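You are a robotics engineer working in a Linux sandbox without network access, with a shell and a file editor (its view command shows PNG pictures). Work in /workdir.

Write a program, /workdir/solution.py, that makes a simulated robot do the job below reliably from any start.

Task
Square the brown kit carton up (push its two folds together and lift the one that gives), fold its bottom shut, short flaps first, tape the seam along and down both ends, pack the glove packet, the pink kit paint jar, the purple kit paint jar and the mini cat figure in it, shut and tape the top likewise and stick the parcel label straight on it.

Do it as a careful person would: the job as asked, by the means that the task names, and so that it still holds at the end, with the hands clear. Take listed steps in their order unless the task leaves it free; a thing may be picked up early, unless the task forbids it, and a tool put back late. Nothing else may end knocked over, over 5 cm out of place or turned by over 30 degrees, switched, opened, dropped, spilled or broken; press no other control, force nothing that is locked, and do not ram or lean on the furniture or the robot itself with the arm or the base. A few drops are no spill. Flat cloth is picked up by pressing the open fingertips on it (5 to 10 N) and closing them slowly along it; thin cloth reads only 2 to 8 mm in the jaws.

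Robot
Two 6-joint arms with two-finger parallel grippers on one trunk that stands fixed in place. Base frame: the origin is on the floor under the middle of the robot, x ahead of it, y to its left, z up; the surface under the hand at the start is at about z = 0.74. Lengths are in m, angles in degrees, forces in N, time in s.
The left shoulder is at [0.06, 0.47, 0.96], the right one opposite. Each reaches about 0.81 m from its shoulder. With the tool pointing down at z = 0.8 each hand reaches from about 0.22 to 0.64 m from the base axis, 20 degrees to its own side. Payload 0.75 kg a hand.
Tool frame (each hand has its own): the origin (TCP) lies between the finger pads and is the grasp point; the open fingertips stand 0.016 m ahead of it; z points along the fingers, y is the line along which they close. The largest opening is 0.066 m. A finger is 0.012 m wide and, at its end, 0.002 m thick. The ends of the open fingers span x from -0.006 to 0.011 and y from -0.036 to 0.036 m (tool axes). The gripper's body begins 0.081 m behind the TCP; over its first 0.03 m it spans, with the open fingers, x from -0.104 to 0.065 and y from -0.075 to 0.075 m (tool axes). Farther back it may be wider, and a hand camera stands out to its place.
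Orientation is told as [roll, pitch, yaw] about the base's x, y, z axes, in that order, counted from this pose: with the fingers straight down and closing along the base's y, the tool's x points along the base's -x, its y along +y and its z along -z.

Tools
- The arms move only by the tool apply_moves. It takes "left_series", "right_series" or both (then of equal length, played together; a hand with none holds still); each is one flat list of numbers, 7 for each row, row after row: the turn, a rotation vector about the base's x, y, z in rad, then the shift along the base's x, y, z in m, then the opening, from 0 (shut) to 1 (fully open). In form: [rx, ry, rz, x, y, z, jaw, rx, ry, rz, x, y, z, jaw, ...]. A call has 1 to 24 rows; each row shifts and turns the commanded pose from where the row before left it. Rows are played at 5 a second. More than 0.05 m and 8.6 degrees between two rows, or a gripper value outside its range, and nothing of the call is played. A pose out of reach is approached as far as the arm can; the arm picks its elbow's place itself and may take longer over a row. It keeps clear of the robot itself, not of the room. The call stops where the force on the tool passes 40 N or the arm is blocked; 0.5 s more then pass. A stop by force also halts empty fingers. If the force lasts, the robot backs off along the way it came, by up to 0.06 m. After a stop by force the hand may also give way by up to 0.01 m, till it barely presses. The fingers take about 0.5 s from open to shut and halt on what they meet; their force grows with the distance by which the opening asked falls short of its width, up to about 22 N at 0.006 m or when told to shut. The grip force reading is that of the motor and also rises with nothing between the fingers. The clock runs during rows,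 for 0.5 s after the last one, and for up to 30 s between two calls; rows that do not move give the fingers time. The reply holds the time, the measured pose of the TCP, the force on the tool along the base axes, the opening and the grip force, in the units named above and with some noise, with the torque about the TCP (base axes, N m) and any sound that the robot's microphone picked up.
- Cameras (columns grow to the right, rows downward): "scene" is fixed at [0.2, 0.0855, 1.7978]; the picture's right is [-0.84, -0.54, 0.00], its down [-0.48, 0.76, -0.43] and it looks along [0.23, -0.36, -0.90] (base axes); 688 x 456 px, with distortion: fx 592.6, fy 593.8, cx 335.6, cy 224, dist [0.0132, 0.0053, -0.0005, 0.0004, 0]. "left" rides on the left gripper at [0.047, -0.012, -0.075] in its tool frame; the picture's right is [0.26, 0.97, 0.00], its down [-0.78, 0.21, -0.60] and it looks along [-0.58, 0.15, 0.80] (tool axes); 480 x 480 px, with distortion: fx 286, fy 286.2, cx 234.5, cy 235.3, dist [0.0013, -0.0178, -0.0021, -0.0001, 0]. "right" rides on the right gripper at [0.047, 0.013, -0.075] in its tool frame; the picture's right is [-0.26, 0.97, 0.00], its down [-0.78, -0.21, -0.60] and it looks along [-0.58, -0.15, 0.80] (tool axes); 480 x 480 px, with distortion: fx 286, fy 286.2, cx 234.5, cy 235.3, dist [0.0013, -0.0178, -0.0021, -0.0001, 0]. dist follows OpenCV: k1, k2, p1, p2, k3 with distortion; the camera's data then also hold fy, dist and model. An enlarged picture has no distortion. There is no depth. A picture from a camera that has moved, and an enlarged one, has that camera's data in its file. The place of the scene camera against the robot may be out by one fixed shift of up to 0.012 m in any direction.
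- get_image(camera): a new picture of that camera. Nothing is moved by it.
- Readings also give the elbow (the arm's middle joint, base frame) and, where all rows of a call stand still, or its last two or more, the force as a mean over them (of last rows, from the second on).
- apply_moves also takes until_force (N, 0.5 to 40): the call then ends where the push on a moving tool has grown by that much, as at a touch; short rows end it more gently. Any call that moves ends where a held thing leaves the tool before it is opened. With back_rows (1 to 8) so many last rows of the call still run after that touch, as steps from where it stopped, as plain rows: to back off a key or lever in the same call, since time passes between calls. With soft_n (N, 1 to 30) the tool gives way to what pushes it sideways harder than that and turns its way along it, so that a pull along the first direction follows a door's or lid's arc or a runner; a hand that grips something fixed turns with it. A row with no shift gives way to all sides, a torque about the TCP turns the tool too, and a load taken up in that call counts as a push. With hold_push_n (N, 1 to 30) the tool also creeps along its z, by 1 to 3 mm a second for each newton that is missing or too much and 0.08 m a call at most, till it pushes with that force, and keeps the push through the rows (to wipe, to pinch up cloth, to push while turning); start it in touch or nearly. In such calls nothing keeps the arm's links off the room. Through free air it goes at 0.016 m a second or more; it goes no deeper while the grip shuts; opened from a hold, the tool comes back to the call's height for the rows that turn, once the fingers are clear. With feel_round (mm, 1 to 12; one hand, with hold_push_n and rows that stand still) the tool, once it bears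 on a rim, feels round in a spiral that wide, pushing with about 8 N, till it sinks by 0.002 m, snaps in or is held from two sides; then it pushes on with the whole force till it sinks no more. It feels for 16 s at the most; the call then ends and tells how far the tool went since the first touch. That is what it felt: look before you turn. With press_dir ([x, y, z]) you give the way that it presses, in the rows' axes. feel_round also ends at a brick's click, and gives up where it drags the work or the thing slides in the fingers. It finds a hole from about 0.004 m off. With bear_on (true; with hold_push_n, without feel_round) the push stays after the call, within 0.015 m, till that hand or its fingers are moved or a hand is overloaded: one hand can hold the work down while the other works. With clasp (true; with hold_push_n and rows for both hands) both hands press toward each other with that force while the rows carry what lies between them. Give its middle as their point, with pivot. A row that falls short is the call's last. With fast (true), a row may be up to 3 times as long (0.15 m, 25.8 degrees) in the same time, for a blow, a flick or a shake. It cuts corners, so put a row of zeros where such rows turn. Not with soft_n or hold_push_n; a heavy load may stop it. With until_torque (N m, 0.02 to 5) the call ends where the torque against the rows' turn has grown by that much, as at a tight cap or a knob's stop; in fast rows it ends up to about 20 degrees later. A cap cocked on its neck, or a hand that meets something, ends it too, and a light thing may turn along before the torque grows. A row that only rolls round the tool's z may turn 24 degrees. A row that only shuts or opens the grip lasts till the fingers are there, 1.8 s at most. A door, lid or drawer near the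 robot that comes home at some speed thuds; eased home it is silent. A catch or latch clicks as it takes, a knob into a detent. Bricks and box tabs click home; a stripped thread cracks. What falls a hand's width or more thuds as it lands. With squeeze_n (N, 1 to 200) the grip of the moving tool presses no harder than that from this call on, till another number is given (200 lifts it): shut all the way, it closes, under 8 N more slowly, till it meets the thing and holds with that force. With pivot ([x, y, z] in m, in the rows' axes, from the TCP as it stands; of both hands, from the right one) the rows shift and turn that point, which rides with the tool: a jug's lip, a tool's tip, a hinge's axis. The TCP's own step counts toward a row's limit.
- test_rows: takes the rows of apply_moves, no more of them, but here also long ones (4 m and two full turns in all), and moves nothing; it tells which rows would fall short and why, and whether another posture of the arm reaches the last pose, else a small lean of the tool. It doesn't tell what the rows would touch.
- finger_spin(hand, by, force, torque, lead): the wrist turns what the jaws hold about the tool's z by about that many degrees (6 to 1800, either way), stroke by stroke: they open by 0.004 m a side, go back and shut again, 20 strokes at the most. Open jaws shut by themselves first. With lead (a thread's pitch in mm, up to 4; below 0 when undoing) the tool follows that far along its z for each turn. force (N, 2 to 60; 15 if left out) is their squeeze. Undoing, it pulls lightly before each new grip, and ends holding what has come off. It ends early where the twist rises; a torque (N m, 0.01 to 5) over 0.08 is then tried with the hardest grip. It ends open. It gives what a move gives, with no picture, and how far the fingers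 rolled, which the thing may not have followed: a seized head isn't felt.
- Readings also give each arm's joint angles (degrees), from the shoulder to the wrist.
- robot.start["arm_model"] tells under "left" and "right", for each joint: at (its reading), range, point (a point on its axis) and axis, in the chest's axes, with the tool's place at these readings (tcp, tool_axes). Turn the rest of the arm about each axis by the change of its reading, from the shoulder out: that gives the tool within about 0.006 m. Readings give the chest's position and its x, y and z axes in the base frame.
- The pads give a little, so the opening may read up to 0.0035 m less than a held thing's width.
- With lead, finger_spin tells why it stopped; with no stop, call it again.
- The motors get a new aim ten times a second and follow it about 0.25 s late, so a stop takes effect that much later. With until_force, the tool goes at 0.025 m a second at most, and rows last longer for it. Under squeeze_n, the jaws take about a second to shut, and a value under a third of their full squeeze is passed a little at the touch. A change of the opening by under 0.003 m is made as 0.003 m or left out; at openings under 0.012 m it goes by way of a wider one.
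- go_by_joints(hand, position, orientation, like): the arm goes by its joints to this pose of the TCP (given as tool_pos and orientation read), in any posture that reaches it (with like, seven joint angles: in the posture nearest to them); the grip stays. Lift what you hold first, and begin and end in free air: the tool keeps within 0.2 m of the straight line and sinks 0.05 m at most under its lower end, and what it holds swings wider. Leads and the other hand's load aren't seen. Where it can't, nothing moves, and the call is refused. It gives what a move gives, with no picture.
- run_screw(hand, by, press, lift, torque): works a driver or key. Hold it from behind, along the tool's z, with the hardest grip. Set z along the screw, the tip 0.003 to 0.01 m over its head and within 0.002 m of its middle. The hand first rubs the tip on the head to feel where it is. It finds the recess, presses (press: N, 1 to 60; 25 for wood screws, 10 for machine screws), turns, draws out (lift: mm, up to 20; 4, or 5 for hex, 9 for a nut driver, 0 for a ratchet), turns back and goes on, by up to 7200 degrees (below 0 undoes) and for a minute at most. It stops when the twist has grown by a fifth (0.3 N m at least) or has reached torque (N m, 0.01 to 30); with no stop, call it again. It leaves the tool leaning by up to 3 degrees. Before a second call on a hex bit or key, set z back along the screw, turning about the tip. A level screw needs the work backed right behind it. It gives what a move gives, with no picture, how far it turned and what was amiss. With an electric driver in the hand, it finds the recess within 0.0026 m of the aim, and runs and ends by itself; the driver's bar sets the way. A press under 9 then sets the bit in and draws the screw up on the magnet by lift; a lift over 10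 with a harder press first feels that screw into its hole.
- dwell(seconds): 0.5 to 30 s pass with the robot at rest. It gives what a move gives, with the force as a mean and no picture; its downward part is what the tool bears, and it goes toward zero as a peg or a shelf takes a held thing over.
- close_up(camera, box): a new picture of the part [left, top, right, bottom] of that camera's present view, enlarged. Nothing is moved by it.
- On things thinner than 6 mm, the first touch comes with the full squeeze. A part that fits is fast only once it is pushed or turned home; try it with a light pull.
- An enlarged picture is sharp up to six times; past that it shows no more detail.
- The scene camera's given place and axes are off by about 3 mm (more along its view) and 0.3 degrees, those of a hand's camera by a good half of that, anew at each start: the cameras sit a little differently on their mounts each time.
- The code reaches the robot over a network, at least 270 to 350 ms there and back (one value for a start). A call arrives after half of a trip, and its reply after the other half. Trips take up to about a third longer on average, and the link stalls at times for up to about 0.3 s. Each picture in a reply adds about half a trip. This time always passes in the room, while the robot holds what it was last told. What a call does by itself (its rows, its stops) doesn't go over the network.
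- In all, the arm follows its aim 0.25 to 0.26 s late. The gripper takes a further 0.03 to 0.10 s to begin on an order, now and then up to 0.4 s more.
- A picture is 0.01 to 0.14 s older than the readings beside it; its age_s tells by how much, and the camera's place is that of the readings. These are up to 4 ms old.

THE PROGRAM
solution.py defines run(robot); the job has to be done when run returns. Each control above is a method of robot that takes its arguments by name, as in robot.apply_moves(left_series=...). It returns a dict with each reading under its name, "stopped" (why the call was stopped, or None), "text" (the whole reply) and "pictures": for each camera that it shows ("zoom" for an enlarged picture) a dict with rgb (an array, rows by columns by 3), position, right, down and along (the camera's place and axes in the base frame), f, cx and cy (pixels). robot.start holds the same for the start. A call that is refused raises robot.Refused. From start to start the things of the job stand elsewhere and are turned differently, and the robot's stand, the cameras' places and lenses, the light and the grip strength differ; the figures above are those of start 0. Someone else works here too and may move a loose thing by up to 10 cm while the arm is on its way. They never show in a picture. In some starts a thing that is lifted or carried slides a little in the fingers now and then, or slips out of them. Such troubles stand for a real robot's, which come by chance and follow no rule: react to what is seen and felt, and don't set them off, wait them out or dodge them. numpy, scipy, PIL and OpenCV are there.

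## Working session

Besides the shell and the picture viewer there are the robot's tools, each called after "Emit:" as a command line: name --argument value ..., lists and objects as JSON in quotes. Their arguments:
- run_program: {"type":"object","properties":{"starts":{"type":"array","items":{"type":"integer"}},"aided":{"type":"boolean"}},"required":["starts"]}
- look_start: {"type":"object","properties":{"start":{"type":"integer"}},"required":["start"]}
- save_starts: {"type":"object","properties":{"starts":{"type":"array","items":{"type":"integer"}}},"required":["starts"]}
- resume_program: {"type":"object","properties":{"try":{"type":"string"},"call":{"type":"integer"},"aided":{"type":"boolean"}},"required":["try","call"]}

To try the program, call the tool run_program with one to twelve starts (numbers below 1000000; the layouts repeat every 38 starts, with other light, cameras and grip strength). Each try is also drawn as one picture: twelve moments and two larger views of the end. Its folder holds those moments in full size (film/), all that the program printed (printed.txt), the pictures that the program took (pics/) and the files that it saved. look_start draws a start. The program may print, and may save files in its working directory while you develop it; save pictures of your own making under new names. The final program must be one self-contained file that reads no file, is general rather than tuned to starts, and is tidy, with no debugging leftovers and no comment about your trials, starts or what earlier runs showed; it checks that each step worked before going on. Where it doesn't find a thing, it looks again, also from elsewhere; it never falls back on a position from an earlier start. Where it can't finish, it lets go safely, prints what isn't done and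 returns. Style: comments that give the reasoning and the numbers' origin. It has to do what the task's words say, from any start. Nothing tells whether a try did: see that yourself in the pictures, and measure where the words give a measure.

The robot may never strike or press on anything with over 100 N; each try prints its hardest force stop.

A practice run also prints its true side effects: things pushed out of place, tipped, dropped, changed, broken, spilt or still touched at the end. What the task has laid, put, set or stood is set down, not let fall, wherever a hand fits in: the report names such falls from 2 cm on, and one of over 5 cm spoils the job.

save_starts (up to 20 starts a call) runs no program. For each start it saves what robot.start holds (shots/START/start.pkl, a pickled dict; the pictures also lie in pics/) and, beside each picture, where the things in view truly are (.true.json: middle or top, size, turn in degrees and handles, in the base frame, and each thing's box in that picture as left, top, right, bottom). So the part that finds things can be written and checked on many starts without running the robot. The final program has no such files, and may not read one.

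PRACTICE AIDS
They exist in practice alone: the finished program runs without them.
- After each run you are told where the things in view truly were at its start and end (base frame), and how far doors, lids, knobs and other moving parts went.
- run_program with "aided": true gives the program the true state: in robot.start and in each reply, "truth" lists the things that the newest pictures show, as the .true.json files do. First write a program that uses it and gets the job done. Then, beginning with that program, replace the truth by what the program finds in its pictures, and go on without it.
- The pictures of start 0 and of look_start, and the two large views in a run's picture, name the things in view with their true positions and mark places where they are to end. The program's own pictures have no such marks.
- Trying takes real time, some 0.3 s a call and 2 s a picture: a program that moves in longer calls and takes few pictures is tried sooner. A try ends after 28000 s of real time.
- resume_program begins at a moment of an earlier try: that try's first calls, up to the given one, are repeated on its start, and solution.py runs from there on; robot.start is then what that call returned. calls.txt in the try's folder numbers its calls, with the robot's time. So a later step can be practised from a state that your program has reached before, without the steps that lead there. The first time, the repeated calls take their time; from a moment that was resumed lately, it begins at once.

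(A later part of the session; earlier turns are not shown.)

```bash
cd /workdir && cat src/i_tape.py; cat src/f_sight.py
```

```text
# ---------------------------------------------------------------- taping
# The gun's frame lies in the middle of its roll: x points to its head, and z is up as it lies
# on the table. Its measures are from close-ups. The fingers lean by 45 degrees, so that a
# longer part of their pads bears on the handle and the gun doesn't droop. The hand's camera is
# toward the roll: that way the wrist can turn the gun from one end of the carton to the other.

ROLLER, ROLLER_RADIUS, HANDLE = vec(0.105, -0.06, 0), 0.012, 0.022
GUN_HOLD = tool((-0.083, -0.0245, -0.01), X - Z, -Y)
GUN_HOLDS = [GUN_HOLD] + [turned(GUN_HOLD, Y, steeper) for steeper in (25, 45, 60)]
GUN_POINTS = np.vstack([ring + z * Z for z in (-0.029, 0, 0.029) for ring in (0.054 * RING, ROLLER + 0.012 * RING[::3])]
                       + [np.linspace((-0.06, y, z), (-0.187, y, z), 10) for y in (-0.035, -0.012) for z in (-0.015, 0.015)]
                       + [np.linspace((0.04, -0.01, z), (0.094, -0.033, z), 5) for z in (-0.029, 0.029)])
# The faces that the tape runs over: where the roller's axle is at the end's upper edge or the
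# seam's middle, the way along the face, and its outward normal.
END = -(LENGTH / 2 + BOARD + ROLLER_RADIUS) * X, Z, -X
SEAM = (BOARD + ROLLER_RADIUS) * Z, X, Z
# The loose tape between the roll and the roller, 48 mm wide, and the table on either side of it.
LOOSE_TAPE = [('orange', weight, np.vstack([np.linspace((0.07, -0.003, z), (0.11, -0.048, z), 15) for z in np.r_[zs, -zs]]))
              for weight, zs in ((1, np.arange(0.001, 0.024, 0.002)), (-1, np.arange(0.025, 0.04, 0.002)))]
UPRIGHT_GUN = 80  # at this slope the fingers are right over the roller


class Taper(Packer):
    gun_home = None  # where the gun has to go back to, while it is away from there

    def gun_grip(self, place, holds=GUN_HOLDS):
        """The gun's pose once it is gripped there, and the first of these holds that is reached.
        The wrist has its stop where the gun points straight away from the shoulder. Such a gun is
        gripped a few degrees askew, and the jaws turn it."""
        def reached(grip):
            track = [self.right.joints_for(shifted(grip[0] @ grip[1], rise * Z), 0.005) for rise in (0.08, -0.005)]
            return all(q is not None and abs(q[3]) < 172 for q in track) and abs(track[0][3] - track[1][3]) < 90

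        places = [turned(place, Z, turn, at(place, GUN_HOLD[:3, 3])) for turn in sorted(range(-12, 13), key=abs)]
        return next(filter(reached, ((place, hold) for hold in holds for place in places)), (place, holds[0]))

    def tip_gun(self):
        """A gun that stands on edge is pushed at the top of its roll, till it tips onto its plate."""
        place = self.places[GUN]
        top, out = place[:3, 3] + 0.034 * Z, place[:3, 2]
        if out[2] < -0.5:
            raise Trouble('the tape gun has fallen upside down')
        outward = unit((top - SHOULDER['right']) * vec(1, 1, 0))

        def path(lean, turn):
            return [fingers(top + off * out + rise * Z, outward * sin(lean) - Z * cos(lean), rot(Z, turn) @ out)
                    for off, rise in ((0.055, 0.08), (0.055, 0), (-0.035, 0), (-0.035, 0.06))]

        above, *push = path(*self.best('right', path, product((0, 15, 30), (0, 180, 90, 270)), self.around([GUN])))
        self.travel('right', above, self.around(), 0)
        self.settle('right')
        self.move({'right': push}, speed=0.05)
        self.places[GUN] = standing(*(top - 0.08 * out)[:2], TABLE + LOOKS[GUN][0], heading(place[:3, 0]))
        self.find_again(GUN)

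    def lift_gun(self):
        """Tries to take the gun where it is seen to lie. Gives its pose and the hold if that worked."""
        self.travel('right', shifted(np.matmul(*self.gun_grip(self.places[GUN])), 0.07 * Z), self.around([GUN]), 0.05)
        self.settle('right')
        if self.check_place('right', GUN) is None:
            return None
        place, hold = self.gun_grip(self.places[GUN])
        T = place @ hold
        q = self.right.joints_for(T, 0.005)
        if q is None or abs(q[3] - self.right.aim[3]) > 90:  # the wrist has to go round the other way
            return None
        self.move({'right': shifted(T, 0.05 * Z)})
        self.settle('right')
        if self.descend('right', T):
            self.grip('right', 0.028, rest=1)
            self.grip('right', 0, rest=3, squeeze_n=200)
            if self.shift('right', 0.08 * Z) and abs(self.right.width - HANDLE) < 0.004:
                del self.places[GUN]
                self.hold, self.right.load = turned(hold, Y, -3), at(inv(hold), GUN_POINTS)
                return place, hold
            if self.right.width > 0.015:
                self.move({'right': T}, speed=0.05)
        self.grip('right', 0.05, rest=2)
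        self.move({'right': shifted(T, 0.08 * Z)})
        return None

    def take_gun(self):
        """A gun that has come to lie with its handle far out is only reached with steeper fingers.
        It is then put back in its place first, and taken from there."""
        home = self.places[GUN] if self.gun_home is None else self.gun_home
        if GUN not in self.places:  # it has slipped out of the fingers
            self.places[GUN] = self.gun_lost
            self.find_again(GUN)
        for _ in range(8):
            if toppled(self.places[GUN]):
                self.tip_gun()
                continue
            place, hold = self.lift_gun() or (None, None)
            if hold is GUN_HOLD:
                self.gun_home = place if self.gun_home is None else self.gun_home
                return
            if hold is not None:
                self.gun_home = self.gun_grip(home, [hold])[0]
                self.return_gun()
        raise Trouble('the tape gun cannot be picked up')

    def sight_gun(self):
        """The gun droops in the jaws by 1 to 6 degrees as it is lifted, and each degree takes its
        roller 3 mm aside. Held at the far end, it mostly shows that to the scene camera."""
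        view = self.look_down(at(self.right.tcp @ inv(self.hold), ROLLER), 0.12)
        holds = [turned(GUN_HOLD, Y, droop) for droop in np.arange(-20, 10, 0.25)]
        scores = [likeness([view], LOOSE_TAPE, self.right.tcp @ inv(hold))[0] for hold in holds]
        if max(scores) > 0.5:
            self.hold = holds[np.argmax(scores)]
            self.right.load = at(inv(self.hold), GUN_POINTS)

    def check_gun(self):
        if self.right.width < 0.015:
            self.right.load = np.zeros((0, 3))
            place = self.right.tcp @ inv(self.hold)
            self.gun_lost = standing(*place[:2, 3], self.gun_home[2, 3], heading(place[:3, 0]))
            raise Trouble('the tape gun has slipped out of the fingers')

    def return_gun(self):
        T = self.gun_home @ self.hold
        self.travel('right', shifted(T, 0.07 * Z), self.around())
        self.check_gun()
        self.settle('right')
        self.move({'right': shifted(T, 0.012 * Z)}, speed=0.05)
        self.lower(['right'], 3, 0.012)
        self.grip('right', 0.05, rest=2)
        self.right.load = np.zeros((0, 3))
        self.places[GUN], self.gun_home = self.gun_home, None
        self.shift('right', 0.07 * Z)

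    def move_gun(self, place):
        self.gun_home = self.gun_grip(place, [GUN_HOLD])[0]
        self.insist(lambda: (self.take_gun(), self.return_gun()), lambda: self.gun_home is None, 'the tape gun cannot be moved')

    def withdraw(self):
        if len(self.right.load) and self.gun_home is not None:
            self.move({'right': shifted(self.right.tcp, 0.06 * Z)}, speed=0.06)
            self.let_go('left')
            self.go_home('left')
            self.return_gun()
        super().withdraw()

    def hold_seam(self):
        """Presses both long flaps shut near their near end, with one finger on each."""
        box, axes = self.box, self.box.frame[:3, :3]

        def tips(angle):
            return box.on_flap('left', angle, 0.058, -0.06), box.on_flap('right', angle, 0.058, 0.06)

        def place(lean, sign, angle, rise=0.0):
            return fingers(np.mean(tips(angle), 0) + rise * Z, -axes @ (Z + X * tan(lean)), sign * axes @ Y)

        way = self.best('left', lambda *way: [place(*way, 50, 0.03), place(*way, 90)],
                        product((30, 40, 46), (1, -1)), self.around(SIDES), 0.05)
        self.travel('left', place(*way, 50, 0.03), self.around(), 0.064)
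        self.settle('left')
        for angle, rise in ((53, 0), (65, 0), (78, 0), (90, 0), (90, -0.015)):
            self.move({'left': place(*way, angle, rise)}, speed=0.05, jaws={'left': norm(np.subtract(*tips(angle))) - 0.002})
        box.flaps.update(left=90, right=90)

    def gun_on(self, face, along, slope, off=0.0):
        """The tool's pose with the roller that far along a face and off it; slope is the angle by
        which the handle rises from the direction of the near end."""
        origin, way, out = face
        handle = X * cos(slope) + Z * sin(slope)
        R = np.column_stack([-handle, np.cross(handle, Y), Y])
        return self.box.frame @ pose(origin + way * along + out * off - R @ ROLLER, R) @ self.hold

    def roll(self, face, along, slope, off):
        """Goes there, makes up for the lag along the face and gives the sounds that were heard."""
        T = self.gun_on(face, along, slope, off)
        # Pressed down, the gun leans aside by a third as much, unseen by the motors.
        T = shifted(T, self.box.frame[:3, 1] * (self.aside + (face is SEAM) * min(off, 0) / 3))
        self.move({'right': shifted(T, self.extra)}, speed=0.06)
        self.check_gun()
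        self.short = at(T @ inv(self.hold), ROLLER) - at(self.right.tcp @ inv(self.hold), ROLLER)
        out = self.box.frame[:3, :3] @ face[2]
        self.extra = self.extra + 0.6 * (self.short - out * (out @ self.short) * (off < 0.01))
        self.extra *= min(1, 0.015 / max(norm(self.extra), 1e-9))
        sounds, self.heard = self.heard, []
        return sounds

    def tape_up(self, slope):
        """Tapes up the end, which takes three rips, and round its edge. The gun yields downward
        under the push, by about as much as it is pressed, so the stroke may have to go on high.
        The tape only takes within 14 mm of the middle, so further tries lie to either side."""
        for press, self.aside in ((0.018, -0.002), (0.022, -0.011), (0.022, 0.007), (0.027, -0.006)):
            rips = 0
            self.roll(END, -0.052, slope, 0.015)
            for along in np.arange(-0.052, press + 0.01, 0.007):
                for sound in self.roll(END, along, slope, -press):
                    rips = rips + 1 if sound == 'rip' else 0
                if rips >= 3:
                    self.roll(END, along + 0.02, slope, -press)
                    self.roll(END, along + 0.048, slope, -0.008)
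                    return
            self.roll(END, 0.045, slope, 0.02)
        raise Trouble('the tape does not stick to the end of the carton')

    def tape_seam(self, start, end):
        """Rolls along with the hand held 10 mm off its aim, which is 5 to 15 N. Where the tape snaps
        or stays silent, it goes back and presses harder; such a patch has a snap of its own."""
        for patch, bearing in enumerate((0.01, 0.012, 0.014)):
            good, press = start, bearing - 0.002
            for along in np.r_[start, np.linspace(start, end, int((end - start) / 0.009) + 2)]:
                sounds = self.roll(SEAM, along, UPRIGHT_GUN, -press)
                press = np.clip(press + 0.7 * (bearing + self.short[2]), bearing - 0.005, bearing + 0.006)
                if along > good + 0.04 or 'snap' in sounds and not (patch and along < start + 0.01):
                    break
                good = along if sounds else good
            else:
                return
            start = max(good - 0.035, -0.108)
            self.shift('right', 0.028 * Z)
            self.roll(SEAM, start, UPRIGHT_GUN, 0.012)
        raise Trouble('the tape does not stick to the seam')

    def tape(self):
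        """Lays one strip up the far end and along the seam. Its way is checked by ear: it rips once
        for each 2 cm that stick, and snaps where it starts anew after a gap."""
        def room(slope):
            path = [self.gun_on(END, along, slope) for along in (0.02, -0.055)]
            return self.rate('right', [path], self.things(), self.right.width, [self.homes['left']], 0.012)[0]

        # The flatter the gun points at the wall, the less the push turns it in the jaws.
        slope, self.extra = max((142, 135, 128, 121), key=room), np.zeros(3)
        self.travel('right', self.gun_on(END, -0.052, slope, 0.025), self.around())
        self.check_gun()
        self.settle('right')
        self.sight_gun()
        self.hold_seam()
        self.heard = []
        self.tape_up(slope)
        self.roll(SEAM, -0.1, 110, 0.025)
        self.roll(SEAM, -0.099, UPRIGHT_GUN, 0.012)
        self.tape_seam(-0.099, -0.01)
        # The tape and the roller now hold the flaps, and the left hand can give up the seam.
        self.back_off('left', by=0.05)
        self.go_home('left')
        self.tape_seam(-0.01, 0.1)
        self.shift('right', 0.045 * Z)  # the blade cuts the tape as the gun leaves

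    def seam_taped(self):
        """A seam that has sprung open fits the picture better with its flaps ajar, by 0.35 or more; a shut
        one by 0.17 at the most. On the tape the board looks lighter or redder than beside it."""
        def band(*ys):
            points = [[(x, sign * y, BOARD) for x in np.linspace(-0.1, 0.08, 90)] for y in ys for sign in (1, -1)]
            colours, seen = self.overview.look_up(self.overview.colours, at(self.box.frame, np.array(points)))
            return (colours @ (1, 2, 0)).reshape(4, 9, 10).mean((0, 2)), seen.reshape(4, 9, 10).min((0, 2)) > 0.5

        sight, ajar = self.sight(self.overview), copy(self.box)
        ajar.flaps = dict(ajar.flaps, left=53, right=53)
        ajar = sight.fit([ajar], {})
        if sight.score(ajar) > sight.score(self.box) + 0.26:
            self.box = ajar
        (on, seen), (beside, seen_too) = band(0.013, 0.017), band(0.032, 0.036)
        return min(self.box.flaps[name] for name in LONG) > 75 and ((on - beside)[seen & seen_too] < 0.03).sum() <= 1


# ---------------------------------------------------------------- seeing the carton
# The carton's model is fitted to the scene camera's picture: coarsely by the brown area that
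# it covers, and finely by the steps in colour along those of its edges that are in sight.

CORNERS = np.array(list(product((-0.5, 0.5), repeat=3)))
# Points along the twelve edges of a box, in shares of its size.
RIMS = np.array([[np.roll((share, *ends), axis) for share in np.linspace(-0.5, 0.5, 13)]
                 for axis in range(3) for ends in product((-0.5, 0.5), repeat=2)])


def varied(box, p):
    """The carton slid by p[:3], and with p[3:] added to its angles."""
    if isinstance(box, Tube):  # the upper wall, which shows best, stays where it is
        angle = float(np.clip(box.angle + p[3], 2, 135))
        return Tube(slid(box.frame, p) @ pose(X * WIDTH * (cos(box.angle) - cos(angle))), angle)
    other = Box(slid(box.frame, p), box.skew + p[3])
    for name, more in zip(SIDES, p[4:]):
        # An upright short flap may be seen edge on, and must not be fitted to other edges.
        limits = (-90, 90) if name in LONG else (-12, 12) if abs(box.flaps[name]) < 15 else (-90, 110)
        other.flaps[name] = float(np.clip(box.flaps[name] + more, *limits))
    return other


class Sight:
    """A picture made ready for that. plain marks where nothing but the carton can be brown."""

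    def __init__(self, view, plain):
        self.view = view
        brown = tint(view, 'brown')
        # Glare on the tape, the print and what is packed leave holes in the brown; deep shade tells nothing.
        whole = ndimage.binary_fill_holes(ndimage.binary_closing(brown * plain > 0.4, iterations=4))
        cover = (brown - 0.5) * view.free
        cover *= np.where(cover > 0, 0.25 + 0.75 * plain, (1 - 0.8 * whole) * np.clip((view.light + 1.4) / 0.7, 0, 1))
        self.cover = cv2.resize(cover, None, fx=0.25, fy=0.25, interpolation=cv2.INTER_AREA)
        self.whole = self.cover[self.cover > 0.2].sum() + 100
        slopes = np.gradient(cv2.GaussianBlur(view.colours * vec(1, 1.5, 1.5), (0, 0), 0.7), axis=(0, 1))
        step = np.square(slopes).sum((0, -1)) * np.exp(np.minimum(view.light, 0))  # the dark is grainier
        self.steps = np.float32((step / (step + 0.04 ** 2) - 0.25) * cv2.erode(view.free, np.ones((7, 7))))

    def area(self, box):
        mask = np.zeros(self.cover.shape, np.uint8)
        floor = [(box.frame @ pose(-HEIGHT * Z), (LENGTH, WIDTH, 0))] if abs(box.frame[2, 3] - UPRIGHT) < 0.02 else []
        for T, size in box.parts() + floor:
            hull = cv2.convexHull(np.round(4 * self.view.pixels(at(T, CORNERS * size)) - 6).astype(np.int32))
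            cv2.fillConvexPoly(mask, hull, 1, shift=4)
        return (self.cover * mask).sum() / self.whole

    def lines(self, parts):
        """The pieces of the boards' edges that no board hides, as pairs of pixels."""
        points = np.vstack([at(T, RIMS[np.repeat(size, 4) > 0.01] * size) for T, size in parts])
        seen = np.ones(points.shape[:2], bool)
        for T, size in parts:
            start, way = (points - T[:3, 3]) @ T[:3, :3], (self.view.T[:3, 3] - points) @ T[:3, :3] + 1e-9
            half = (np.asarray(size) / 2 - 0.0003) * np.sign(way)
            seen &= np.maximum(((-half - start) / way).max(-1), 0) > ((half - start) / way).min(-1)
        change = np.diff(np.pad(seen, ((0, 0), (1, 1))).astype(int))
        pixels = self.view.pixels(points)
        return np.stack([pixels[change[:, :-1] > 0], pixels[change[:, 1:] < 0]], 1)

    def edges(self, parts):
        # The lines are drawn, so that edges that fall together count only once.
        mask = cv2.polylines(np.zeros(self.steps.shape, np.uint8), list(np.round(16 * self.lines(parts)).astype(np.int32)), False, 255, 2, cv2.LINE_AA, 4)
        return cv2.multiply(self.steps, mask, dtype=cv2.CV_32F).sum() / 255 / self.view.scale / 3

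    def score(self, box):
        return 2 * self.area(box) + self.edges(box.parts())

    def believes(self, box):
        """On a pale table true fits show 0.6 for the edges, or 0.9 with open flaps; false ones 0.3 less."""
        plain = isinstance(box, Tube) or min(box.flaps[name] for name in LONG) > 75
        return self.area(box) > 0.2 and self.edges(box.parts()) > (0.38 if plain else 0.62)

    def fit(self, guesses, swings):
        """The best carton near any of these guesses; swings gives the angles to try for some flaps.
        A short flap that is folded hardly shows against the inside, and is left as it is."""
        free = [1] * 4 + [name in swings or abs(angle) < 15 or name in LONG and angle < 85 for name, angle in getattr(guesses[0], 'flaps', {}).items()]
        steps, spread = vec(0.003, 0.003, 1.5, 2, 4, 4, 4, 4)[:len(free)][np.flatnonzero(free)], np.eye(len(free))[np.flatnonzero(free)]
        best = lambda boxes: max(boxes, key=self.score)
        slide = lambda box, p: varied(box, np.r_[p, np.zeros(len(free) - 3)])
        guesses = guesses + [slide(box, climb(lambda p: self.area(slide(box, p)), (0.024, 0.024, 8), 4)) for box in guesses]
        guesses = [best(slide(box, (x, y, 0)) for x, y in product(np.arange(-0.018, 0.019, 0.006), repeat=2)) for box in guesses]
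        box = best([slide(box, climb(lambda p: self.score(slide(box, p)), (0.004, 0.004, 3), 2)) for box in guesses])
        for scale in (1, 0.4):
            if isinstance(box, Tube):
                box = best(varied(box, (0, 0, 0, more)) for more in range(-30, 31, 2))
            elif max(box.flaps[name] for name in LONG) < 30:  # a short flap that was missed still stands
                for name in SHORT.values():
                    missed = varied(box, [0] * 4 + [(other == name) * -box.flaps[name] for other in SIDES])
                    box = missed if self.score(missed) > self.score(box) + 0.15 else box
            for name, angles in swings.items():
                box = best(varied(box, [0] * 4 + [(other == name) * (angle - box.flaps[name]) for other in SIDES]) for angle in angles)
            box = varied(box, climb(lambda p: self.score(varied(box, p @ spread)), steps * scale, 3) @ spread)
        return box


class Watcher(Eyes):
    def sight(self, view):
        plain = copy(view)
        x, y, _ = view.on_level(np.dstack(np.meshgrid(*map(np.arange, view.free.shape[::-1]))), TABLE).transpose(2, 0, 1)
        plain.free = np.float32((x > self.front + 0.008) & (y < self.left_edge))
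        for T, size in self.things():
            plain.hide(at(T, CORNERS * size), 3)
        return Sight(view, plain.free)

    def find_box(self, **swings):
        """Finds the carton near its supposed place; it looks wider if that fails, and again if it
        has moved far. swings gives the angles at which the flaps that were just folded may stand."""
        self.go_home(*HANDS)
        wider, tube = 0, isinstance(self.box, Tube)
        for _ in range(5):
            middle = at(self.box.frame, (0.15, 0, 0.03) if tube else 0 * X)
            view = self.look_down(middle, (0.27 if tube else 0.22) + 0.1 * wider)
            sight, guesses = self.sight(view), [self.box]
            if tube:
                yaws = heading(self.box.frame[:3, 0]) + np.arange(-75, 76, 5)
                flat = search([view], FLAT, TABLE, yaws, np.linalg.norm(grid(TABLE) - self.box.frame[:3, 3], axis=-1) < 0.35)
                guesses = [Tube(self.box.frame, angle) for angle in (88, 45, 2)] + [Tube(flat)]
            if wider:
                guesses += [varied(guesses[0], (0, 0, turn, 0, 0, 0, 0, 0)) for turn in (-50, -25, 25, 50)]
            box = sight.fit(guesses, swings)
            if not sight.believes(box):
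                wider += 1
                continue
            old, self.box, self.overview = self.box, box, view
            if not wider and norm((box.frame - old.frame)[:3, 3]) < 0.06:
                return
            wider = 0
        raise Trouble('the carton is not to be seen as it should stand')
```

```bash
cd /workdir && cat src/j_open.py | sed -n 1,175p; cat src/k_job.py | sed -n 195,290p
```

```text
# ---------------------------------------------------------------- squaring the carton up
# Pushed from both folds the flat carton only tilts, so its lower layer is held down. The long flap
# below juts out 3.5 mm beyond the short one above, and the left fingertip presses on that ledge.
# The right hand pushes the other fold toward the first and lifts it. The creases spring back by
# over 50 degrees, so it goes on to where they end, at 135 degrees.

LEDGE = vec(0.12, -FLAT_HALF + 0.0015, BOARD)
SWING = (8, 16, 25, 35, 46, 58, 72, 86, 100, 112, 122, 130, 138)
FLAT_POINTS = np.vstack([border(0, FLAT_LENGTH, -FLAT_HALF, FLAT_HALF, 0.01, -0.001, 0.012), rectangle(0, FLAT_LENGTH, -0.1, 0.1, 0.01, 0.06)])
FLAT_MIDDLE = vec(FLAT_LENGTH / 2, 0, 0)
FLAT_SPOTS = {'left': vec(0.02, -0.105, 0.008), 'right': vec(0.2, 0, FLAT_TOP)}
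# The space that the flaps sweep, from 65 mm up and less the 8 mm that a hand is asked to keep.
SWEPT = pose((0.13, 0, 0.115)), (0.48, 2 * FLAT_HALF - 0.016, 0.1)
# The hand goes 25 mm lower than it is checked at, so the arms' platform is taken that much higher.
PLATFORM = shifted(FURNITURE[1][0], 0.025 * Z), FURNITURE[1][1]


class Opener(Taper):
    feeder_was = gun_was = None

    def on_ledge(self, frame, lean, aside, sign, out=0.0, rise=0.0):
        """The left tool, leaning away from the upper layer, with its leading corner on the ledge."""
        way = rot(Z, -aside)
        corner = LEDGE + vec(0, -out, rise) + way @ vec(0.005 * np.sign(aside), 0.002 * cos(lean), 0.002 * sin(lean))
        return frame @ fingers(corner, way @ Y * sin(lean) - Z * cos(lean), sign * Z)

    def under_wall(self, tube, lean, aside, sign, angle, radius=0.125, along=-0.07, rise=0.0):
        """The open right tool with its lower fingertip under the wall at the fold that gives. It is
        nearly in line with the ledge, so that its push doesn't turn the carton."""
        z = tube.frame[:3, :3] @ rot(Z, aside) @ (-X * sin(lean) - Z * cos(lean))
        T = fingers(tube.on_wall(angle, radius, along) + rise * Z, z, sign * Z)
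        return shifted(T, sign * T[:3, 1] * (OPENING / 2 + 0.002))

    def plan_opening(self, tube):
        """The room left by the best way for both hands, and the ways."""
        boxes, frame = self.things(), tube.frame
        pins = list(product((44, 40), (20, 0, 30, 40), (1, -1)))
        paths = [[self.on_ledge(frame, *way, out, 0.016) for out in (0, 0.024)] for way in pins]
        room, pin = self.rate('left', paths, boxes + [(frame @ SWEPT[0], SWEPT[1]), PLATFORM], enough=0.015)
        lifts = list(product((44, 36), (0, 15, -15), (1, -1)))
        paths = [[self.under_wall(tube, *way, angle) for angle in (138, 90, 45)] + [self.under_wall(tube, *way, 0, 0.172, -0.1, 0.02)]
                 for way in lifts]
        more, lift = self.rate('right', paths, boxes + [PLATFORM], OPENING, enough=0.015) if room > 0 else (-1, None)
        # Close to its shoulder the right arm is too stiff to feel for the table.
        more = min(more, (norm((at(frame, (FLAT_LENGTH + 0.025, -0.1, 0)) - SHOULDER['right'])[:2]) - 0.2) / 3)
        return (min(room, more), pins[pin], lifts[lift]) if more > 0 else (-1, None, None)

    def swing_room(self, frame):
        """The room for the carton to swing over, and for the right fingertip on the table."""
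        swept = np.vstack([FLAT_POINTS] + [np.linspace((-k, -FLAT_HALF, k), (-k, FLAT_HALF, k), 14) for k in (0.04, 0.075, 0.11)])
        return min(gap(at(frame, swept), self.things()) + 0.002, at(frame, (FLAT_LENGTH + 0.022, -0.1, 0))[0] - self.front)

    def opening_room(self, frame):
        return min(self.plan_opening(Tube(frame))[0], self.swing_room(frame), 0.012)

    def opening_place(self):
        """The place with the most room for all that, and among equals the one with the least turn."""
        def worth(room, enough):  # the last 5 mm count most
            return min(room - enough, 0) + 6 * min(room - 0.005, 0)

        places, now = [], heading(self.box.frame[:3, 0])
        for x, y, yaw in product(np.arange(0.29, 0.385, 0.008), np.arange(-0.19, -0.07, 0.015), (now, *range(-115, -69, 6))):
            frame = standing(x, y, TABLE, yaw) @ pose(-LEDGE * vec(1, 1, 0))
            effort = 1e-4 * abs(yaw - now) + 0.002 * (yaw != now) + 0.04 * abs(y + 0.12)
            places.append((worth(self.swing_room(frame), 0.025) - effort, frame))
        best = (-0.15, self.box.frame)
        for score, frame in sorted(places, key=lambda place: -place[0]):
            if score > best[0]:
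                best = max(best, (score + 2 * worth(self.plan_opening(Tube(frame))[0], 0.015), frame), key=lambda place: place[0])
        return best[1]

    def work_place(self, z):
        """The room round the carton and its place: where it is stood on its top flaps, or else where
        it is packed. The left hand reaches in only if that is within 2 cm of the place planned."""
        x, y, yaw = (max(0.335, self.front + 0.065), -0.07, 92) if z == UPSIDE_DOWN else (max(0.315, self.front + 0.055), -0.035, 90)
        foot = border(-LENGTH / 2, LENGTH / 2, -WIDTH / 2, WIDTH / 2, TABLE + 0.03 - z, BOARD, 0.008)
        places = [standing(x - nearer, y - aside, z, yaw) for aside in (0, 0.01, 0.02) for nearer in (0, 0.012)]
        return max(((min(gap(at(K, foot), self.things()), 0.015), K) for K in places), key=lambda place: place[0])

    def plan_room(self):
        """How far the feeder has to go to the left and the gun to the right for the work on the carton."""
        places, best = self.places, (-2, None)
        for feeder, gun in sorted(product((0, 0.035, 0.07, 0.1, 0.14, 0.19), (0, 0.1)), key=sum):
            self.places = {LEAFLET: places[LEAFLET], FEEDER: places[FEEDER] @ pose(-feeder * X), GUN: shifted(places[GUN], -gun * Y)}
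            room, effort = min(self.work_place(z)[0] for z in (UPSIDE_DOWN, UPRIGHT)) - 0.008, 0.014 * (feeder + gun)
            if room - effort > best[0]:
                best = max(best, (min(self.opening_room(self.opening_place()), room) - effort, (feeder, gun)))
        self.places = places
        return best[1]

    def push_feeder(self, goal, within):
        """Pushes the feeder along its x till it is level with the goal. The open fingers meet it
        at two points, 4 cm over the table, so that it neither turns nor tips."""
        name = FEEDER if FEEDER in self.places else EMPTY
        for _ in range(4):
            frame = self.places[name]
            far = at(inv(frame), goal[:3, 3])[0]
            if abs(far) < within:
                return
            side, way = 'right' if far < 0 else 'left', np.sign(far) * X

            def path(lean, aside, sign):
                z = rot(Z, aside) @ way * sin(lean) - Z * cos(lean)
                T = fingers(vec(0, 0.0265, -0.035) - way * (SIZES[name][0] / 2 + 0.004), z, sign * np.cross(z, way))
                return [frame @ shifted(T, along * way + rise * Z) for along, rise in ((-0.025, 0.06), (-0.025, 0), (abs(far), 0))]

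            options = product((25, 35, 45), (0, 25, -25, 50, -50), (1, -1))
            above, first, last = path(*self.best(side, path, options, self.around([name]), OPENING))
            self.travel(side, above, self.around(), OPENING)
            if self.check_place(None, name) is not None:
                self.settle(side)
                self.move({side: first}, speed=0.08)
                # The stretched arm yields by 35 mm under the 5 N that it takes.
                self.trace({side: [between(first, last, min(k / 8, 1)) for k in range(1, 12)]}, 0.045, 0.03)
                self.places[name] = frame @ pose(way * ((self.arms[side].tcp - first)[:3, 3] @ frame[:3, :3] @ way - 0.025))
                self.move({side: [between(first, last, 0.2), between(above, last, 0.2)]}, speed=0.06)
            self.go_home(side)
            self.check_place(None, name)
        raise Trouble('the label feeder cannot be pushed aside')

    def make_room(self):
        feeder, gun = self.plan_room()
        start = self.places[FEEDER]
        swept = start @ pose(-feeder / 2 * X) @ MIDDLES[FEEDER], np.add(SIZES[FEEDER], feeder * X)
        self.clear_table([swept] if feeder else [])
        if feeder:
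            self.feeder_was = start
            self.push_feeder(start @ pose(-feeder * X), 0.01)
        if gun:
            self.park_gun()

    def park_gun(self):
        if self.gun_was is None and self.places[GUN][1, 3] > -0.58:
            self.gun_was = self.places[GUN]
            self.move_gun(shifted(self.gun_was, -0.1 * Y))

    def put_back(self):
        """What was moved aside has to end within 5 cm of its place. The feeder stops a little
        short, which leaves the carton room."""
        if self.feeder_was is not None:
            self.push_feeder(self.feeder_was @ pose(-0.012 * X), 0.028)
        if self.gun_was is not None or self.gun_home is not None:
            self.move_gun(self.gun_home if self.gun_was is None else self.gun_was)

    def bring_flat(self, goal):
        """One hand can only shift the flat carton. It is turned by both, at a place where the
        left one reaches it."""
        start, things = self.box.frame, self.things()
        unturned = shifted(start, at(goal, FLAT_MIDDLE) - at(start, FLAT_MIDDLE))

        def merit(turning):
            stations = [start, *turning, goal]
            points = np.vstack([at(between(A, B, k / 5), FLAT_POINTS) for A, B in zip(stations, stations[1:]) for k in range(1, 6)])
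            reach = max(norm((at(K, FLAT_SPOTS['left']) - SHOULDER['left'])[:2]) for K in turning)
            room = min(gap(points, things), points[:, 0].min() - self.front + 0.08, 0.02)  # it may overhang a little
            room = min(room, min(at(K, spot)[0] for K in turning for spot in FLAT_SPOTS.values()) - 0.225)  # the arms' platform
            way = sum(norm((B - A)[:3, 3]) + 0.2 * (A is not B) for A, B in zip(stations, stations[1:]))
            return room - 3 * max(reach - LEFT_REACH - 0.005, 0) - 0.01 * way

        def pull(goal):
            self.slide({'right': FLAT_SPOTS['right']}, goal, rise)

        rise, self.box.angle = WIDTH * sin(self.box.angle - 2), 2  # the fingers press it flat again
        if abs(wrap(heading(goal[:3, 0]) - heading(start[:3, 0]))) < 1:
            return pull(goal)
        offsets = [vec(x, y, 0) for x, y in product(np.arange(-0.15, 0.151, 0.025), repeat=2)]
        first, second = max(((A, B) for offset in offsets for A in (start, shifted(unturned, offset))
                             for B in (goal, shifted(goal, offset))), key=merit)
        if first is not start:
            return pull(first)
        self.slide(FLAT_SPOTS, second, rise)

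    def feel_table(self, side, T, width):
        """By how much higher than at T the fingertip meets the table; it ends 8 mm above it."""
        self.travel(side, shifted(T, 0.035 * Z), self.around(), width)
        self.label_fix = fix
        poses = [self.laying(32, 20, up=0.04), self.laying(1, 26), self.laying(1, 26, up=0.03, back=0.09)]
        return self.rate('left', [poses], self.things())[0] > 0.002

    def find_label(self, view, pattern, near):
        score = lambda T: likeness([view], pattern, T)[0]
        offsets = product(*[np.arange(-0.018, 0.019, 0.006)] * 2, range(-20, 21, 4))
        guesses = sorted((slid(near, p) for p in offsets), key=score)[-3:]
        label = max((refine(score, guess, 3) for guess in guesses), key=score)
        return score(label), label

    def aim_label(self):
        """The label may have turned in the fingers, and the carton may have been moved."""
        for _ in range(3):
            self.settle('left')
            view, frame, fix = self.look_down(self.box.frame[:3, 3], 0.22), self.box.frame, self.label_fix
            score, label = self.find_label(view, BENT_LABEL, frame @ HANGING)
            sight = self.sight(view)
            box = sight.fit([self.box], {})
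            if sight.believes(box) and sight.score(box) > sight.score(self.box) + 0.3:
                self.box = box
            if score > 0.35:  # its place along the carton hardly matters, and depends on how it hangs
                miss = inv(HANGING) @ inv(frame) @ label
                label = frame @ HANGING @ pose(miss[:3, 3] * X, miss[:3, :3])
                wanted = HANGING @ inv(label) @ frame @ fix
                any(self.can_lay(between(fix, wanted, share)) for share in (1, 0.6, 0.3, 0))
            T = self.laying(32, 20, up=0.04)
            if norm((T - self.left.goal)[:3, 3]) < 0.003 and norm(turn_between(T, self.left.goal)) < 0.025:
                return
            self.travel('left', T, self.around())

    def stick_label(self):
        """The label hangs by 35 degrees, so its far end touches first and it is laid down about that.
        The right hand holds it while the left one draws its finger from the glue, and presses it on."""
        def dab(lean, aside, turn, x, rise):
            return self.box.frame @ fingers(LABEL_SPOT + vec(x, 0, rise), -(Z + Y * tan(lean) - X * tan(aside)), rot(Z, turn) @ X)

        self.aim_label()
        self.settle('left')
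        self.left.load = np.zeros((0, 3))
        self.move({'left': [self.laying(*step) for step in ((32, 20, 0.094), (20, 22, 0.095), (10, 24), (1, 26))]}, speed=0.035)
        way = self.best('right', lambda *way: [dab(*way, -0.02, 0.04), dab(*way, -0.02, 0.015)],
                        product((10, 25, 35), (0, 15, 30), range(0, 360, 45)), self.around(LONG))
        self.travel('right', dab(*way, -0.02, 0.03), self.around(), 0)
        self.settle('right')
        self.move({'right': dab(*way, -0.02, -0.008)}, speed=0.04)
        self.grip('left', 0.012, rest=2)
        self.move({'left': [self.laying(1, 26, up=0.007, back=back) for back in (0.012, 0.03)]}, speed=0.02)
        self.move({'left': self.laying(1, 26, up=0.03, back=0.09)})
        presses = [(x, rise) for x in (0.015, 0.045, -0.045) for rise in (0.015, -0.008, 0.015)]
        self.move({'right': [dab(*way, *spot) for spot in [(-0.02, 0.015)] + presses + [(-0.045, 0.05)]]}, speed=0.04)
        self.find_box()
        self.check_label()

    def check_label(self):
        spot = self.box.frame @ standing(*LABEL_SPOT, 90)
        score, label = self.find_label(self.overview, LABEL, spot)
        if score < 0.25 or abs(wrap(heading(label[:3, 0]) - heading(spot[:3, 0]))) > 6:
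            raise Trouble('the label is not seen to lie straight on the carton')

    def give_up(self):
        """Sets down what the hands hold and takes them out of the way, as far as that can be done."""
        def set_down():
            for side, arm in self.arms.items():
                if len(arm.load) and (side == 'left' or self.gun_home is None):
                    self.lower([side], 2, 0.25)
                    self.release(side, OPENING)

        for step in (set_down, self.withdraw, self.put_back, lambda: self.go_home(*HANDS)):
            with suppress(Exception):
                step()


def run(robot):
    job = Job(robot)
    stages = [('finding the things', [job.survey]),
              ('squaring the carton up', [job.make_room, job.square_up]),
              ('folding its bottom shut', [job.shut_bottom]),
              ('taping the bottom', [job.seal]),
              ('packing the four things', [job.swivel, job.flip, job.fill]),
              ('shutting and taping the top', [job.shut_top, job.seal]),
              ('sticking the label on straight', [job.take_label, job.stick_label]),
              ('putting back what was moved aside', [job.put_back])]
    for done, (_, steps) in enumerate(stages):
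        try:
            for step in steps:
                step()
        except Exception as trouble:  # whatever the cause, the hands have to let go
            job.give_up()
            print(f"Stopped: {trouble}. Not done: {', '.join(name for name, _ in stages[done:])}.")
            return
    print('The carton is packed, taped and labelled.')
```

```bash
cd /workdir && cat src/b_motion.py; cat /tmp/m1.py; cat dev/lib.py | head -60
```

```text
# ---------------------------------------------------------------- moving
# A soft joint rests short of its command by its friction and sags under the arm's weight.
# Both are added to the command beforehand. The figures, in degrees, are fits of commanded
# against read joint angles; the sag's are per metre of lever of the elbow, wrist and TCP.

FRICTION = vec(0.2, 1.03, 0.48, 0.32, 0.26, 0.27)
SAG = np.array([[0, 0, 0], [1.66, 0.88, 1.53], [0, 1.55, -0.48], [0, 0, 3.25], [0, 0, 0.9], [0, 0, 0]])
OPENING = 0.066
HOME = {'left': tool((0.28, 0.27, 1.03), -Z, rot(Z, -30) @ Y), 'right': tool((0.28, -0.42, 1.03), -Z, Y)}


class Arm:
    def __init__(self, side, reading):
        self.side = side
        self.zero = np.zeros(6)  # true minus read joint angles
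        self.base = np.eye(4)  # takes the shoulder from its nominal place to its true one
        self.bias = np.zeros(6)  # tracking error that friction and sag don't explain
        self.way = np.zeros(6)  # the way each joint last moved, -1 to 1
        self.jaw = 1.0
        self.load = np.zeros((0, 3))  # points on what the hand holds, in the tool's frame
        self.lost = False  # whether the robot's own aim is known only roughly
        self.read(reading)
        self.restart()

    def read(self, reading):
        get = lambda name: np.array(reading[self.side + '_' + name], float)
        R = Rotation.from_euler('xyz', get('orientation'), degrees=True).as_matrix() @ DOWN
        self.read_pose = pose(get('tool_pos'), R)
        self.q = np.delete(get('joint angles'), 2)
        self.force = get('wrist_force')
        self.width = float(get('grip_width'))

    def restart(self):
        """Takes the robot's own aim to lie where the tool is."""
        self.sent, self.aim = self.read_pose, self.q

    def true_pose(self, q):
        return self.base @ fk(self.side, q + self.zero)

    @property
    def tcp(self):
        return self.true_pose(self.q)

    @property
    def goal(self):
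        return self.true_pose(self.aim)

    @property
    def lag(self):
        """How far the tool is held off its goal."""
        return self.tcp[:3, 3] - self.goal[:3, 3]

    @property
    def stiffness(self):
        """In N/m, for a push from below; the shoulder gives most, at about 150 N m/rad."""
        return 150 / norm((self.goal[:3, 3] - SHOULDER[self.side])[:2]) ** 2

    def joints_for(self, T, give=1e-6):
        q = ik(self.side, inv(self.base) @ T, give)
        return None if q is None else q - self.zero

    def sag(self, q):
        T, elbow, wrist, axes = links(self.side, q)
        pivots = np.array([SHOULDER[self.side]] * 2 + [elbow] + [wrist] * 3)
        levers = [-np.cross(axes, p - pivots)[:, 2] for p in (elbow, wrist, T[:3, 3])]
        return (SAG * np.transpose(levers)).sum(1)

    def command(self, q):
        """The pose to ask for so that the joints go on from their last aim to q."""
        self.way = np.clip(self.way + (q - self.aim) / 0.15, -1, 1)
        self.aim = q
        return fk(self.side, q + FRICTION * self.way - self.sag(q) - self.bias)


class Body:
    regaining = False

    def __init__(self, robot):
        self.robot = robot
        self.heard = []
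        self.arms = {side: Arm(side, robot.start) for side in HANDS}
        self.left, self.right = self.arms['left'], self.arms['right']

    def call(self, name, **arguments):
        reply = getattr(self.robot, name)(**arguments)
        self.heard += re.findall('rip|snap|thud', ' '.join(re.findall('heard:.*', reply['text'])))
        if 'left_tool_pos' in reply:
            for arm in self.arms.values():
                arm.read(reply)
        return reply

    def play(self, tracks, jaws=None, rest=0, **options):
        """Plays lists of joint angles, one row each, and tells whether they ran to their end."""
        for side, jaw in (jaws or {}).items():
            self.arms[side].jaw = float(np.clip(jaw / OPENING, 0, 1))
        arms = [self.arms[side] for side in HANDS if side in tracks or side in (jaws or {})]
        count = max([len(track) for track in tracks.values()] + [1])
        rows = []
        for i in range(count):
            poses = [arm.command(tracks[arm.side][i]) if arm.side in tracks else arm.sent for arm in arms]
            steps = [np.r_[turn_between(arm.sent, T), T[:3, 3] - arm.sent[:3, 3]] for arm, T in zip(arms, poses)]
            parts = int(max(max(norm(s[:3]) / 0.148, norm(s[3:]) / 0.049) for s in steps)) + 1
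            rows += [[s / parts for s in steps]] * parts
            for arm, T in zip(arms, poses):
                arm.sent = T
        rows += [[np.zeros(6)] * len(arms)] * rest
        for first in range(0, len(rows), 24):
            series = {arm.side + '_series': [float(a) for row in rows[first:first + 24] for a in (*row[k], arm.jaw)]
                      for k, arm in enumerate(arms)}
            reply = self.call('apply_moves', **series, **options)
            if reply['stopped'] or 'out of reach' in reply['text']:
                self.regain(arms, reply['stopped'] or '')
                return False
        return True

    def regain(self, moved, why):
        """A call that ends early puts the aims of both arms where the tools are, and a free tool
        then sags below that. The arm that was at rest gets its old aim back."""
        aims = {arm.side: [arm.aim] for arm in self.arms.values() if arm not in moved}
        for arm in self.arms.values():
            arm.restart()
            arm.lost = True
            if arm.side + ' hand' not in why or 'held thing' in why:
                arm.sent = arm.command(arm.q)
        if aims and not self.regaining:
            self.regaining = True
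            self.play(aims)
            self.regaining = False

    def move(self, paths, speed=0.15, turn=35, **options):
        """Moves the tools in step along straight lines through the poses of their paths."""
        paths = {side: [path] if isinstance(path, np.ndarray) else path for side, path in paths.items()}
        last = {side: self.arms[side].goal for side in paths}
        tracks = {side: [self.arms[side].aim] for side in paths}
        for poses in zip(*paths.values()):
            ends = dict(zip(paths, poses))
            seconds = max(max(norm(T[:3, 3] - last[side][:3, 3]) / speed,
                              np.degrees(norm(turn_between(last[side], T))) / turn) for side, T in ends.items())
            count = max(1, int(np.ceil(5 * seconds - 0.01)))
            for side, T in ends.items():
                for i in range(count):
                    q = self.arms[side].joints_for(between(last[side], T, (i + 1) / count), 0.01)
                    if q is None or np.abs(q - tracks[side][-1]).max() > 60:
                        raise Trouble(f'the {side} hand cannot reach {np.round(T[:3, 3], 2)}')
                    tracks[side].append(q)
            last = ends
        return self.play({side: track[1:] for side, track in tracks.items()}, **options)

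    def can_follow(self, side, poses):
        """Whether the hand gets through these nearby poses without its wrist having to swing round."""
        track = [self.arms[side].aim] + [self.arms[side].joints_for(T, 0.003) for T in poses]
        return all(q is not None for q in track) and np.abs(np.diff(track, axis=0)).max() < 55

    def swing(self, side, stations, **options):
        """Moves by straight lines in joint space."""
        track = [self.arms[side].aim]
        self.arms[side].bias = np.zeros(6)  # it holds for one posture only
        for q in stations:
            way = [fk(side, p) for p in np.linspace(track[-1], q, 9)]
            length = max(norm(B[:3, 3] - A[:3, 3]) / 0.042 for A, B in zip(way, way[1:]))
            turn = max(norm(turn_between(A, B)) / 0.135 for A, B in zip(way, way[1:]))
            count = int(max(8 * length, 8 * turn, np.abs(q - track[-1]).max() / 10)) + 1
            track += list(np.linspace(track[-1], q, count + 1)[1:])
        return self.play({side: track[1:]}, **options)

    def room(self, side, boxes, width=None, beside=None):
        arm = self.arms[side]
        return Room(arm, self.arms[OTHER[side]], boxes, arm.width if width is None else width, beside)

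    def travel(self, side, T, boxes, width=None):
        """Takes a hand through free air to T, round these boxes, and sets its opening on the way."""
        arm = self.arms[side]
        goal = arm.joints_for(T, 0.005)
        if goal is None:
            raise Trouble(f'the {side} hand cannot reach {np.round(T[:3, 3], 2)}')
        if width is not None and width < arm.width - 0.01:
            self.grip(side, width)
            if not width and arm.width > 0.0015 and self.grip(side, 0, rest=4) and arm.width > 0.0015:
                raise Trouble(f'the {side} hand has shut on something')
        stations = self.room(side, boxes, width).route(arm.aim, goal)
        return self.swing(side, stations, jaws=None if width is None else {side: width})

    def rate(self, side, paths, boxes, width=0.0, beside=None, enough=0.03):
        """The room and reach left by the best of these paths, each a list of poses, and its index.
        The arm must also be able to aim 35 mm below the last pose, as it does to press."""
        arm, room = self.arms[side], self.room(side, boxes, width, beside)
        ranked = []
        for index, path in enumerate(paths):
            track = [arm.joints_for(T) for T in path + [shifted(path[-1], -0.035 * Z)]]
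            if all(q is not None for q in track) and np.abs(np.diff(track, axis=0)).max() < 90:
                del track[-1]
                reach = min(slack(side, q + arm.zero) for q in track)
                # Among paths with equal room, those that are easily reached come first.
                bonus = 0.1 * min(reach, 0.06) - 2e-5 * np.abs(track[0] - arm.aim).sum()
                ranked.append((min(reach, enough), bonus, index, track))
        best, choice = -1, (-1, None)
        for score, bonus, index, track in sorted(ranked, key=lambda r: -r[0] - r[1]):
            for q in track[::-1]:
                if score + bonus > best:
                    score = min(score, room.clearance(q))
            if score + bonus > best:
                best, choice = score + bonus, (score, index)
        return choice

    def best(self, side, make, options, boxes, width=0.0, beside=None, steps=()):
        """The option for which make gives the path with the most room. Where that is under 15 mm,
        the option's numbers are then varied by these steps for as long as it helps."""
        room, way = -1, None
        for _ in range(8):
            options = list(options)
            more, index = self.rate(side, [make(*option) for option in options], boxes, width, beside)
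            if more < room + 0.0003:
                break
            room, way = more, options[index]
            options = [np.add(way, change) for change in product(*[{-step, 0, step} for step in steps]) if steps and room < 0.015]
        if room < 0:
            raise Trouble(f'the {side} hand has no room')
        return way

    def prefer(self, side, make, groups, *setting):
        """The best option from the first of these groups that leaves 8 mm, or else the most room."""
        groups = [list(group) for group in groups]
        group = max(groups, key=lambda group: self.rate(side, [make(*option) for option in group], *setting, enough=0.008)[0])
        return self.best(side, make, group, *setting)

    def jump(self, side, q):
        """Goes by the robot's own planner, if that agrees; it also makes the aim known exactly."""
        arm = self.arms[side]
        before = arm.aim
        T = arm.command(q)
        angles = Rotation.from_matrix(T[:3, :3] @ DOWN).as_euler('xyz', degrees=True)
        try:
            self.call('go_by_joints', hand=side, position=T[:3, 3].tolist(), orientation=angles.tolist(),
                      like=np.insert(q, 2, 0).tolist())
        except self.robot.Refused:
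            arm.aim = before
            return False
        arm.sent, arm.lost = T, False
        return True

    def settle(self, *sides, within=0.002, tries=3):
        """Takes out what is left of the tracking error. The tools have to be free of contact."""
        for _ in range(tries):
            arms = [self.arms[side] for side in sides]
            arms = [arm for arm in arms if norm(arm.lag) > within or norm(turn_between(arm.tcp, arm.goal)) > 0.02]
            if not arms:
                return
            for arm in arms:
                error = arm.q - arm.aim
                off = np.abs(error) > 0.12
                arm.bias = np.clip(arm.bias + off * error * np.where(error * arm.way < 0, 1, 0.7), -4, 4)
                arm.way = np.where(off, -np.sign(error), arm.way)
            self.play({arm.side: [arm.aim] for arm in arms})

    def trace(self, paths, most=None, speed=0.05, give_up=np.inf):
        """Follows paths under a light load: each step adds what the tool fell short by in the
        one before, up to about 10 N, so that the force stays small where something is in the way."""
        extra = {side: np.zeros(3) for side in paths}
        for poses in zip(*paths.values()):
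            free = self.move({side: shifted(T, extra[side]) for side, T in zip(paths, poses)}, speed=speed)
            if not free or max(norm(self.arms[side].lag) for side in paths) > give_up:
                return False
            for side, T in zip(paths, poses):
                extra[side] = extra[side] + 0.8 * (T[:3, 3] - self.arms[side].tcp[:3, 3])
                extra[side] *= min(1, (most or np.clip(10 / self.arms[side].stiffness, 0.012, 0.025)) / max(norm(extra[side]), 1e-9))
        return True

    def grip(self, side, width, **options):
        return self.play({}, jaws={side: width}, **options)

    def shift(self, side, by, **options):
        return self.move({side: shifted(self.arms[side].goal, by)}, **options)

    def back_off(self, *sides, by=0.04, astride=False):
        """Goes up and back, which needs less reach than straight up, or else as the joints allow.
        Fingers that are astride something stay in its plane."""
        def end(arm):
            T = arm.goal
            up, back = Z - astride * T[2, 1] * T[:3, 1], -T[:3, 2]
            ends = [shifted(T, length * unit(way)) for length in (by, 0.7 * by, 0.4 * by) for way in (up + back, back, up)]
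            return next((end for end in ends if arm.joints_for(end, 0.005) is not None), T)

        self.move({side: end(self.arms[side]) for side in sides}, speed=0.1)

    def lower(self, sides, force=3.5, most=0.045):
        """Goes down in small steps until each hand bears with about that force. Gives the least
        height that was reached; after a stop the robot may have backed off from there."""
        arms = [self.arms[side] for side in sides]
        wanted = {arm: arm.lag[2] + max(force / arm.stiffness, 0.002) for arm in arms}
        floor, least = {arm: arm.goal[2, 3] - most for arm in arms}, arms[0].tcp[2, 3]
        while arms:
            steps = {arm: np.clip(wanted[arm] - arm.lag[2] + 0.0005, 0.002, 0.012) for arm in arms}
            free = self.move({arm.side: shifted(arm.goal, -steps[arm] * Z) for arm in arms}, speed=0.04)
            least = min(least, arms[0].tcp[2, 3])
            arms = [arm for arm in arms if free and arm.lag[2] < wanted[arm] and arm.goal[2, 3] > floor[arm]]
        return least


exec(open('/workdir/dev/lib.py').read())
def pic(run,name):
    f=f'/workdir/runs/{run}/pics/{name}'; p=json.load(open(f+'.json')); p['rgb']=cv2.imread(f+'.png')[...,::-1].copy(); return p
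names=sorted((os.path.basename(f)[:-4] for f in glob.glob('/workdir/runs/123_start229/pics/*zoom.png')),key=lambda n:int(n.split('_')[0]))
for n in ['907_zoom','989_zoom']+names[-5:]:
    v=View(pic('123_start229',n)); v.T=v.given; v.balance()
    S=Sight(v,np.ones_like(v.free)); box=Box(standing(0.357,-0.12,UPRIGHT,117)); box.flaps.update(dict.fromkeys(SIDES,90))
    b=S.fit([box],{}); print(n,b.frame[:3,3],heading(b.frame[:3,0]),b.skew,S.area(b),S.edges(b.parts()),v.scale)
import glob as _g
for _f in sorted(_g.glob('/workdir/src/[a-x]_*.py')): exec(compile(open(_f).read(),_f,'exec'))
np.set_printoptions(precision=3,suppress=True,linewidth=170)
exec(open('/workdir/dev/data.py').read())
```

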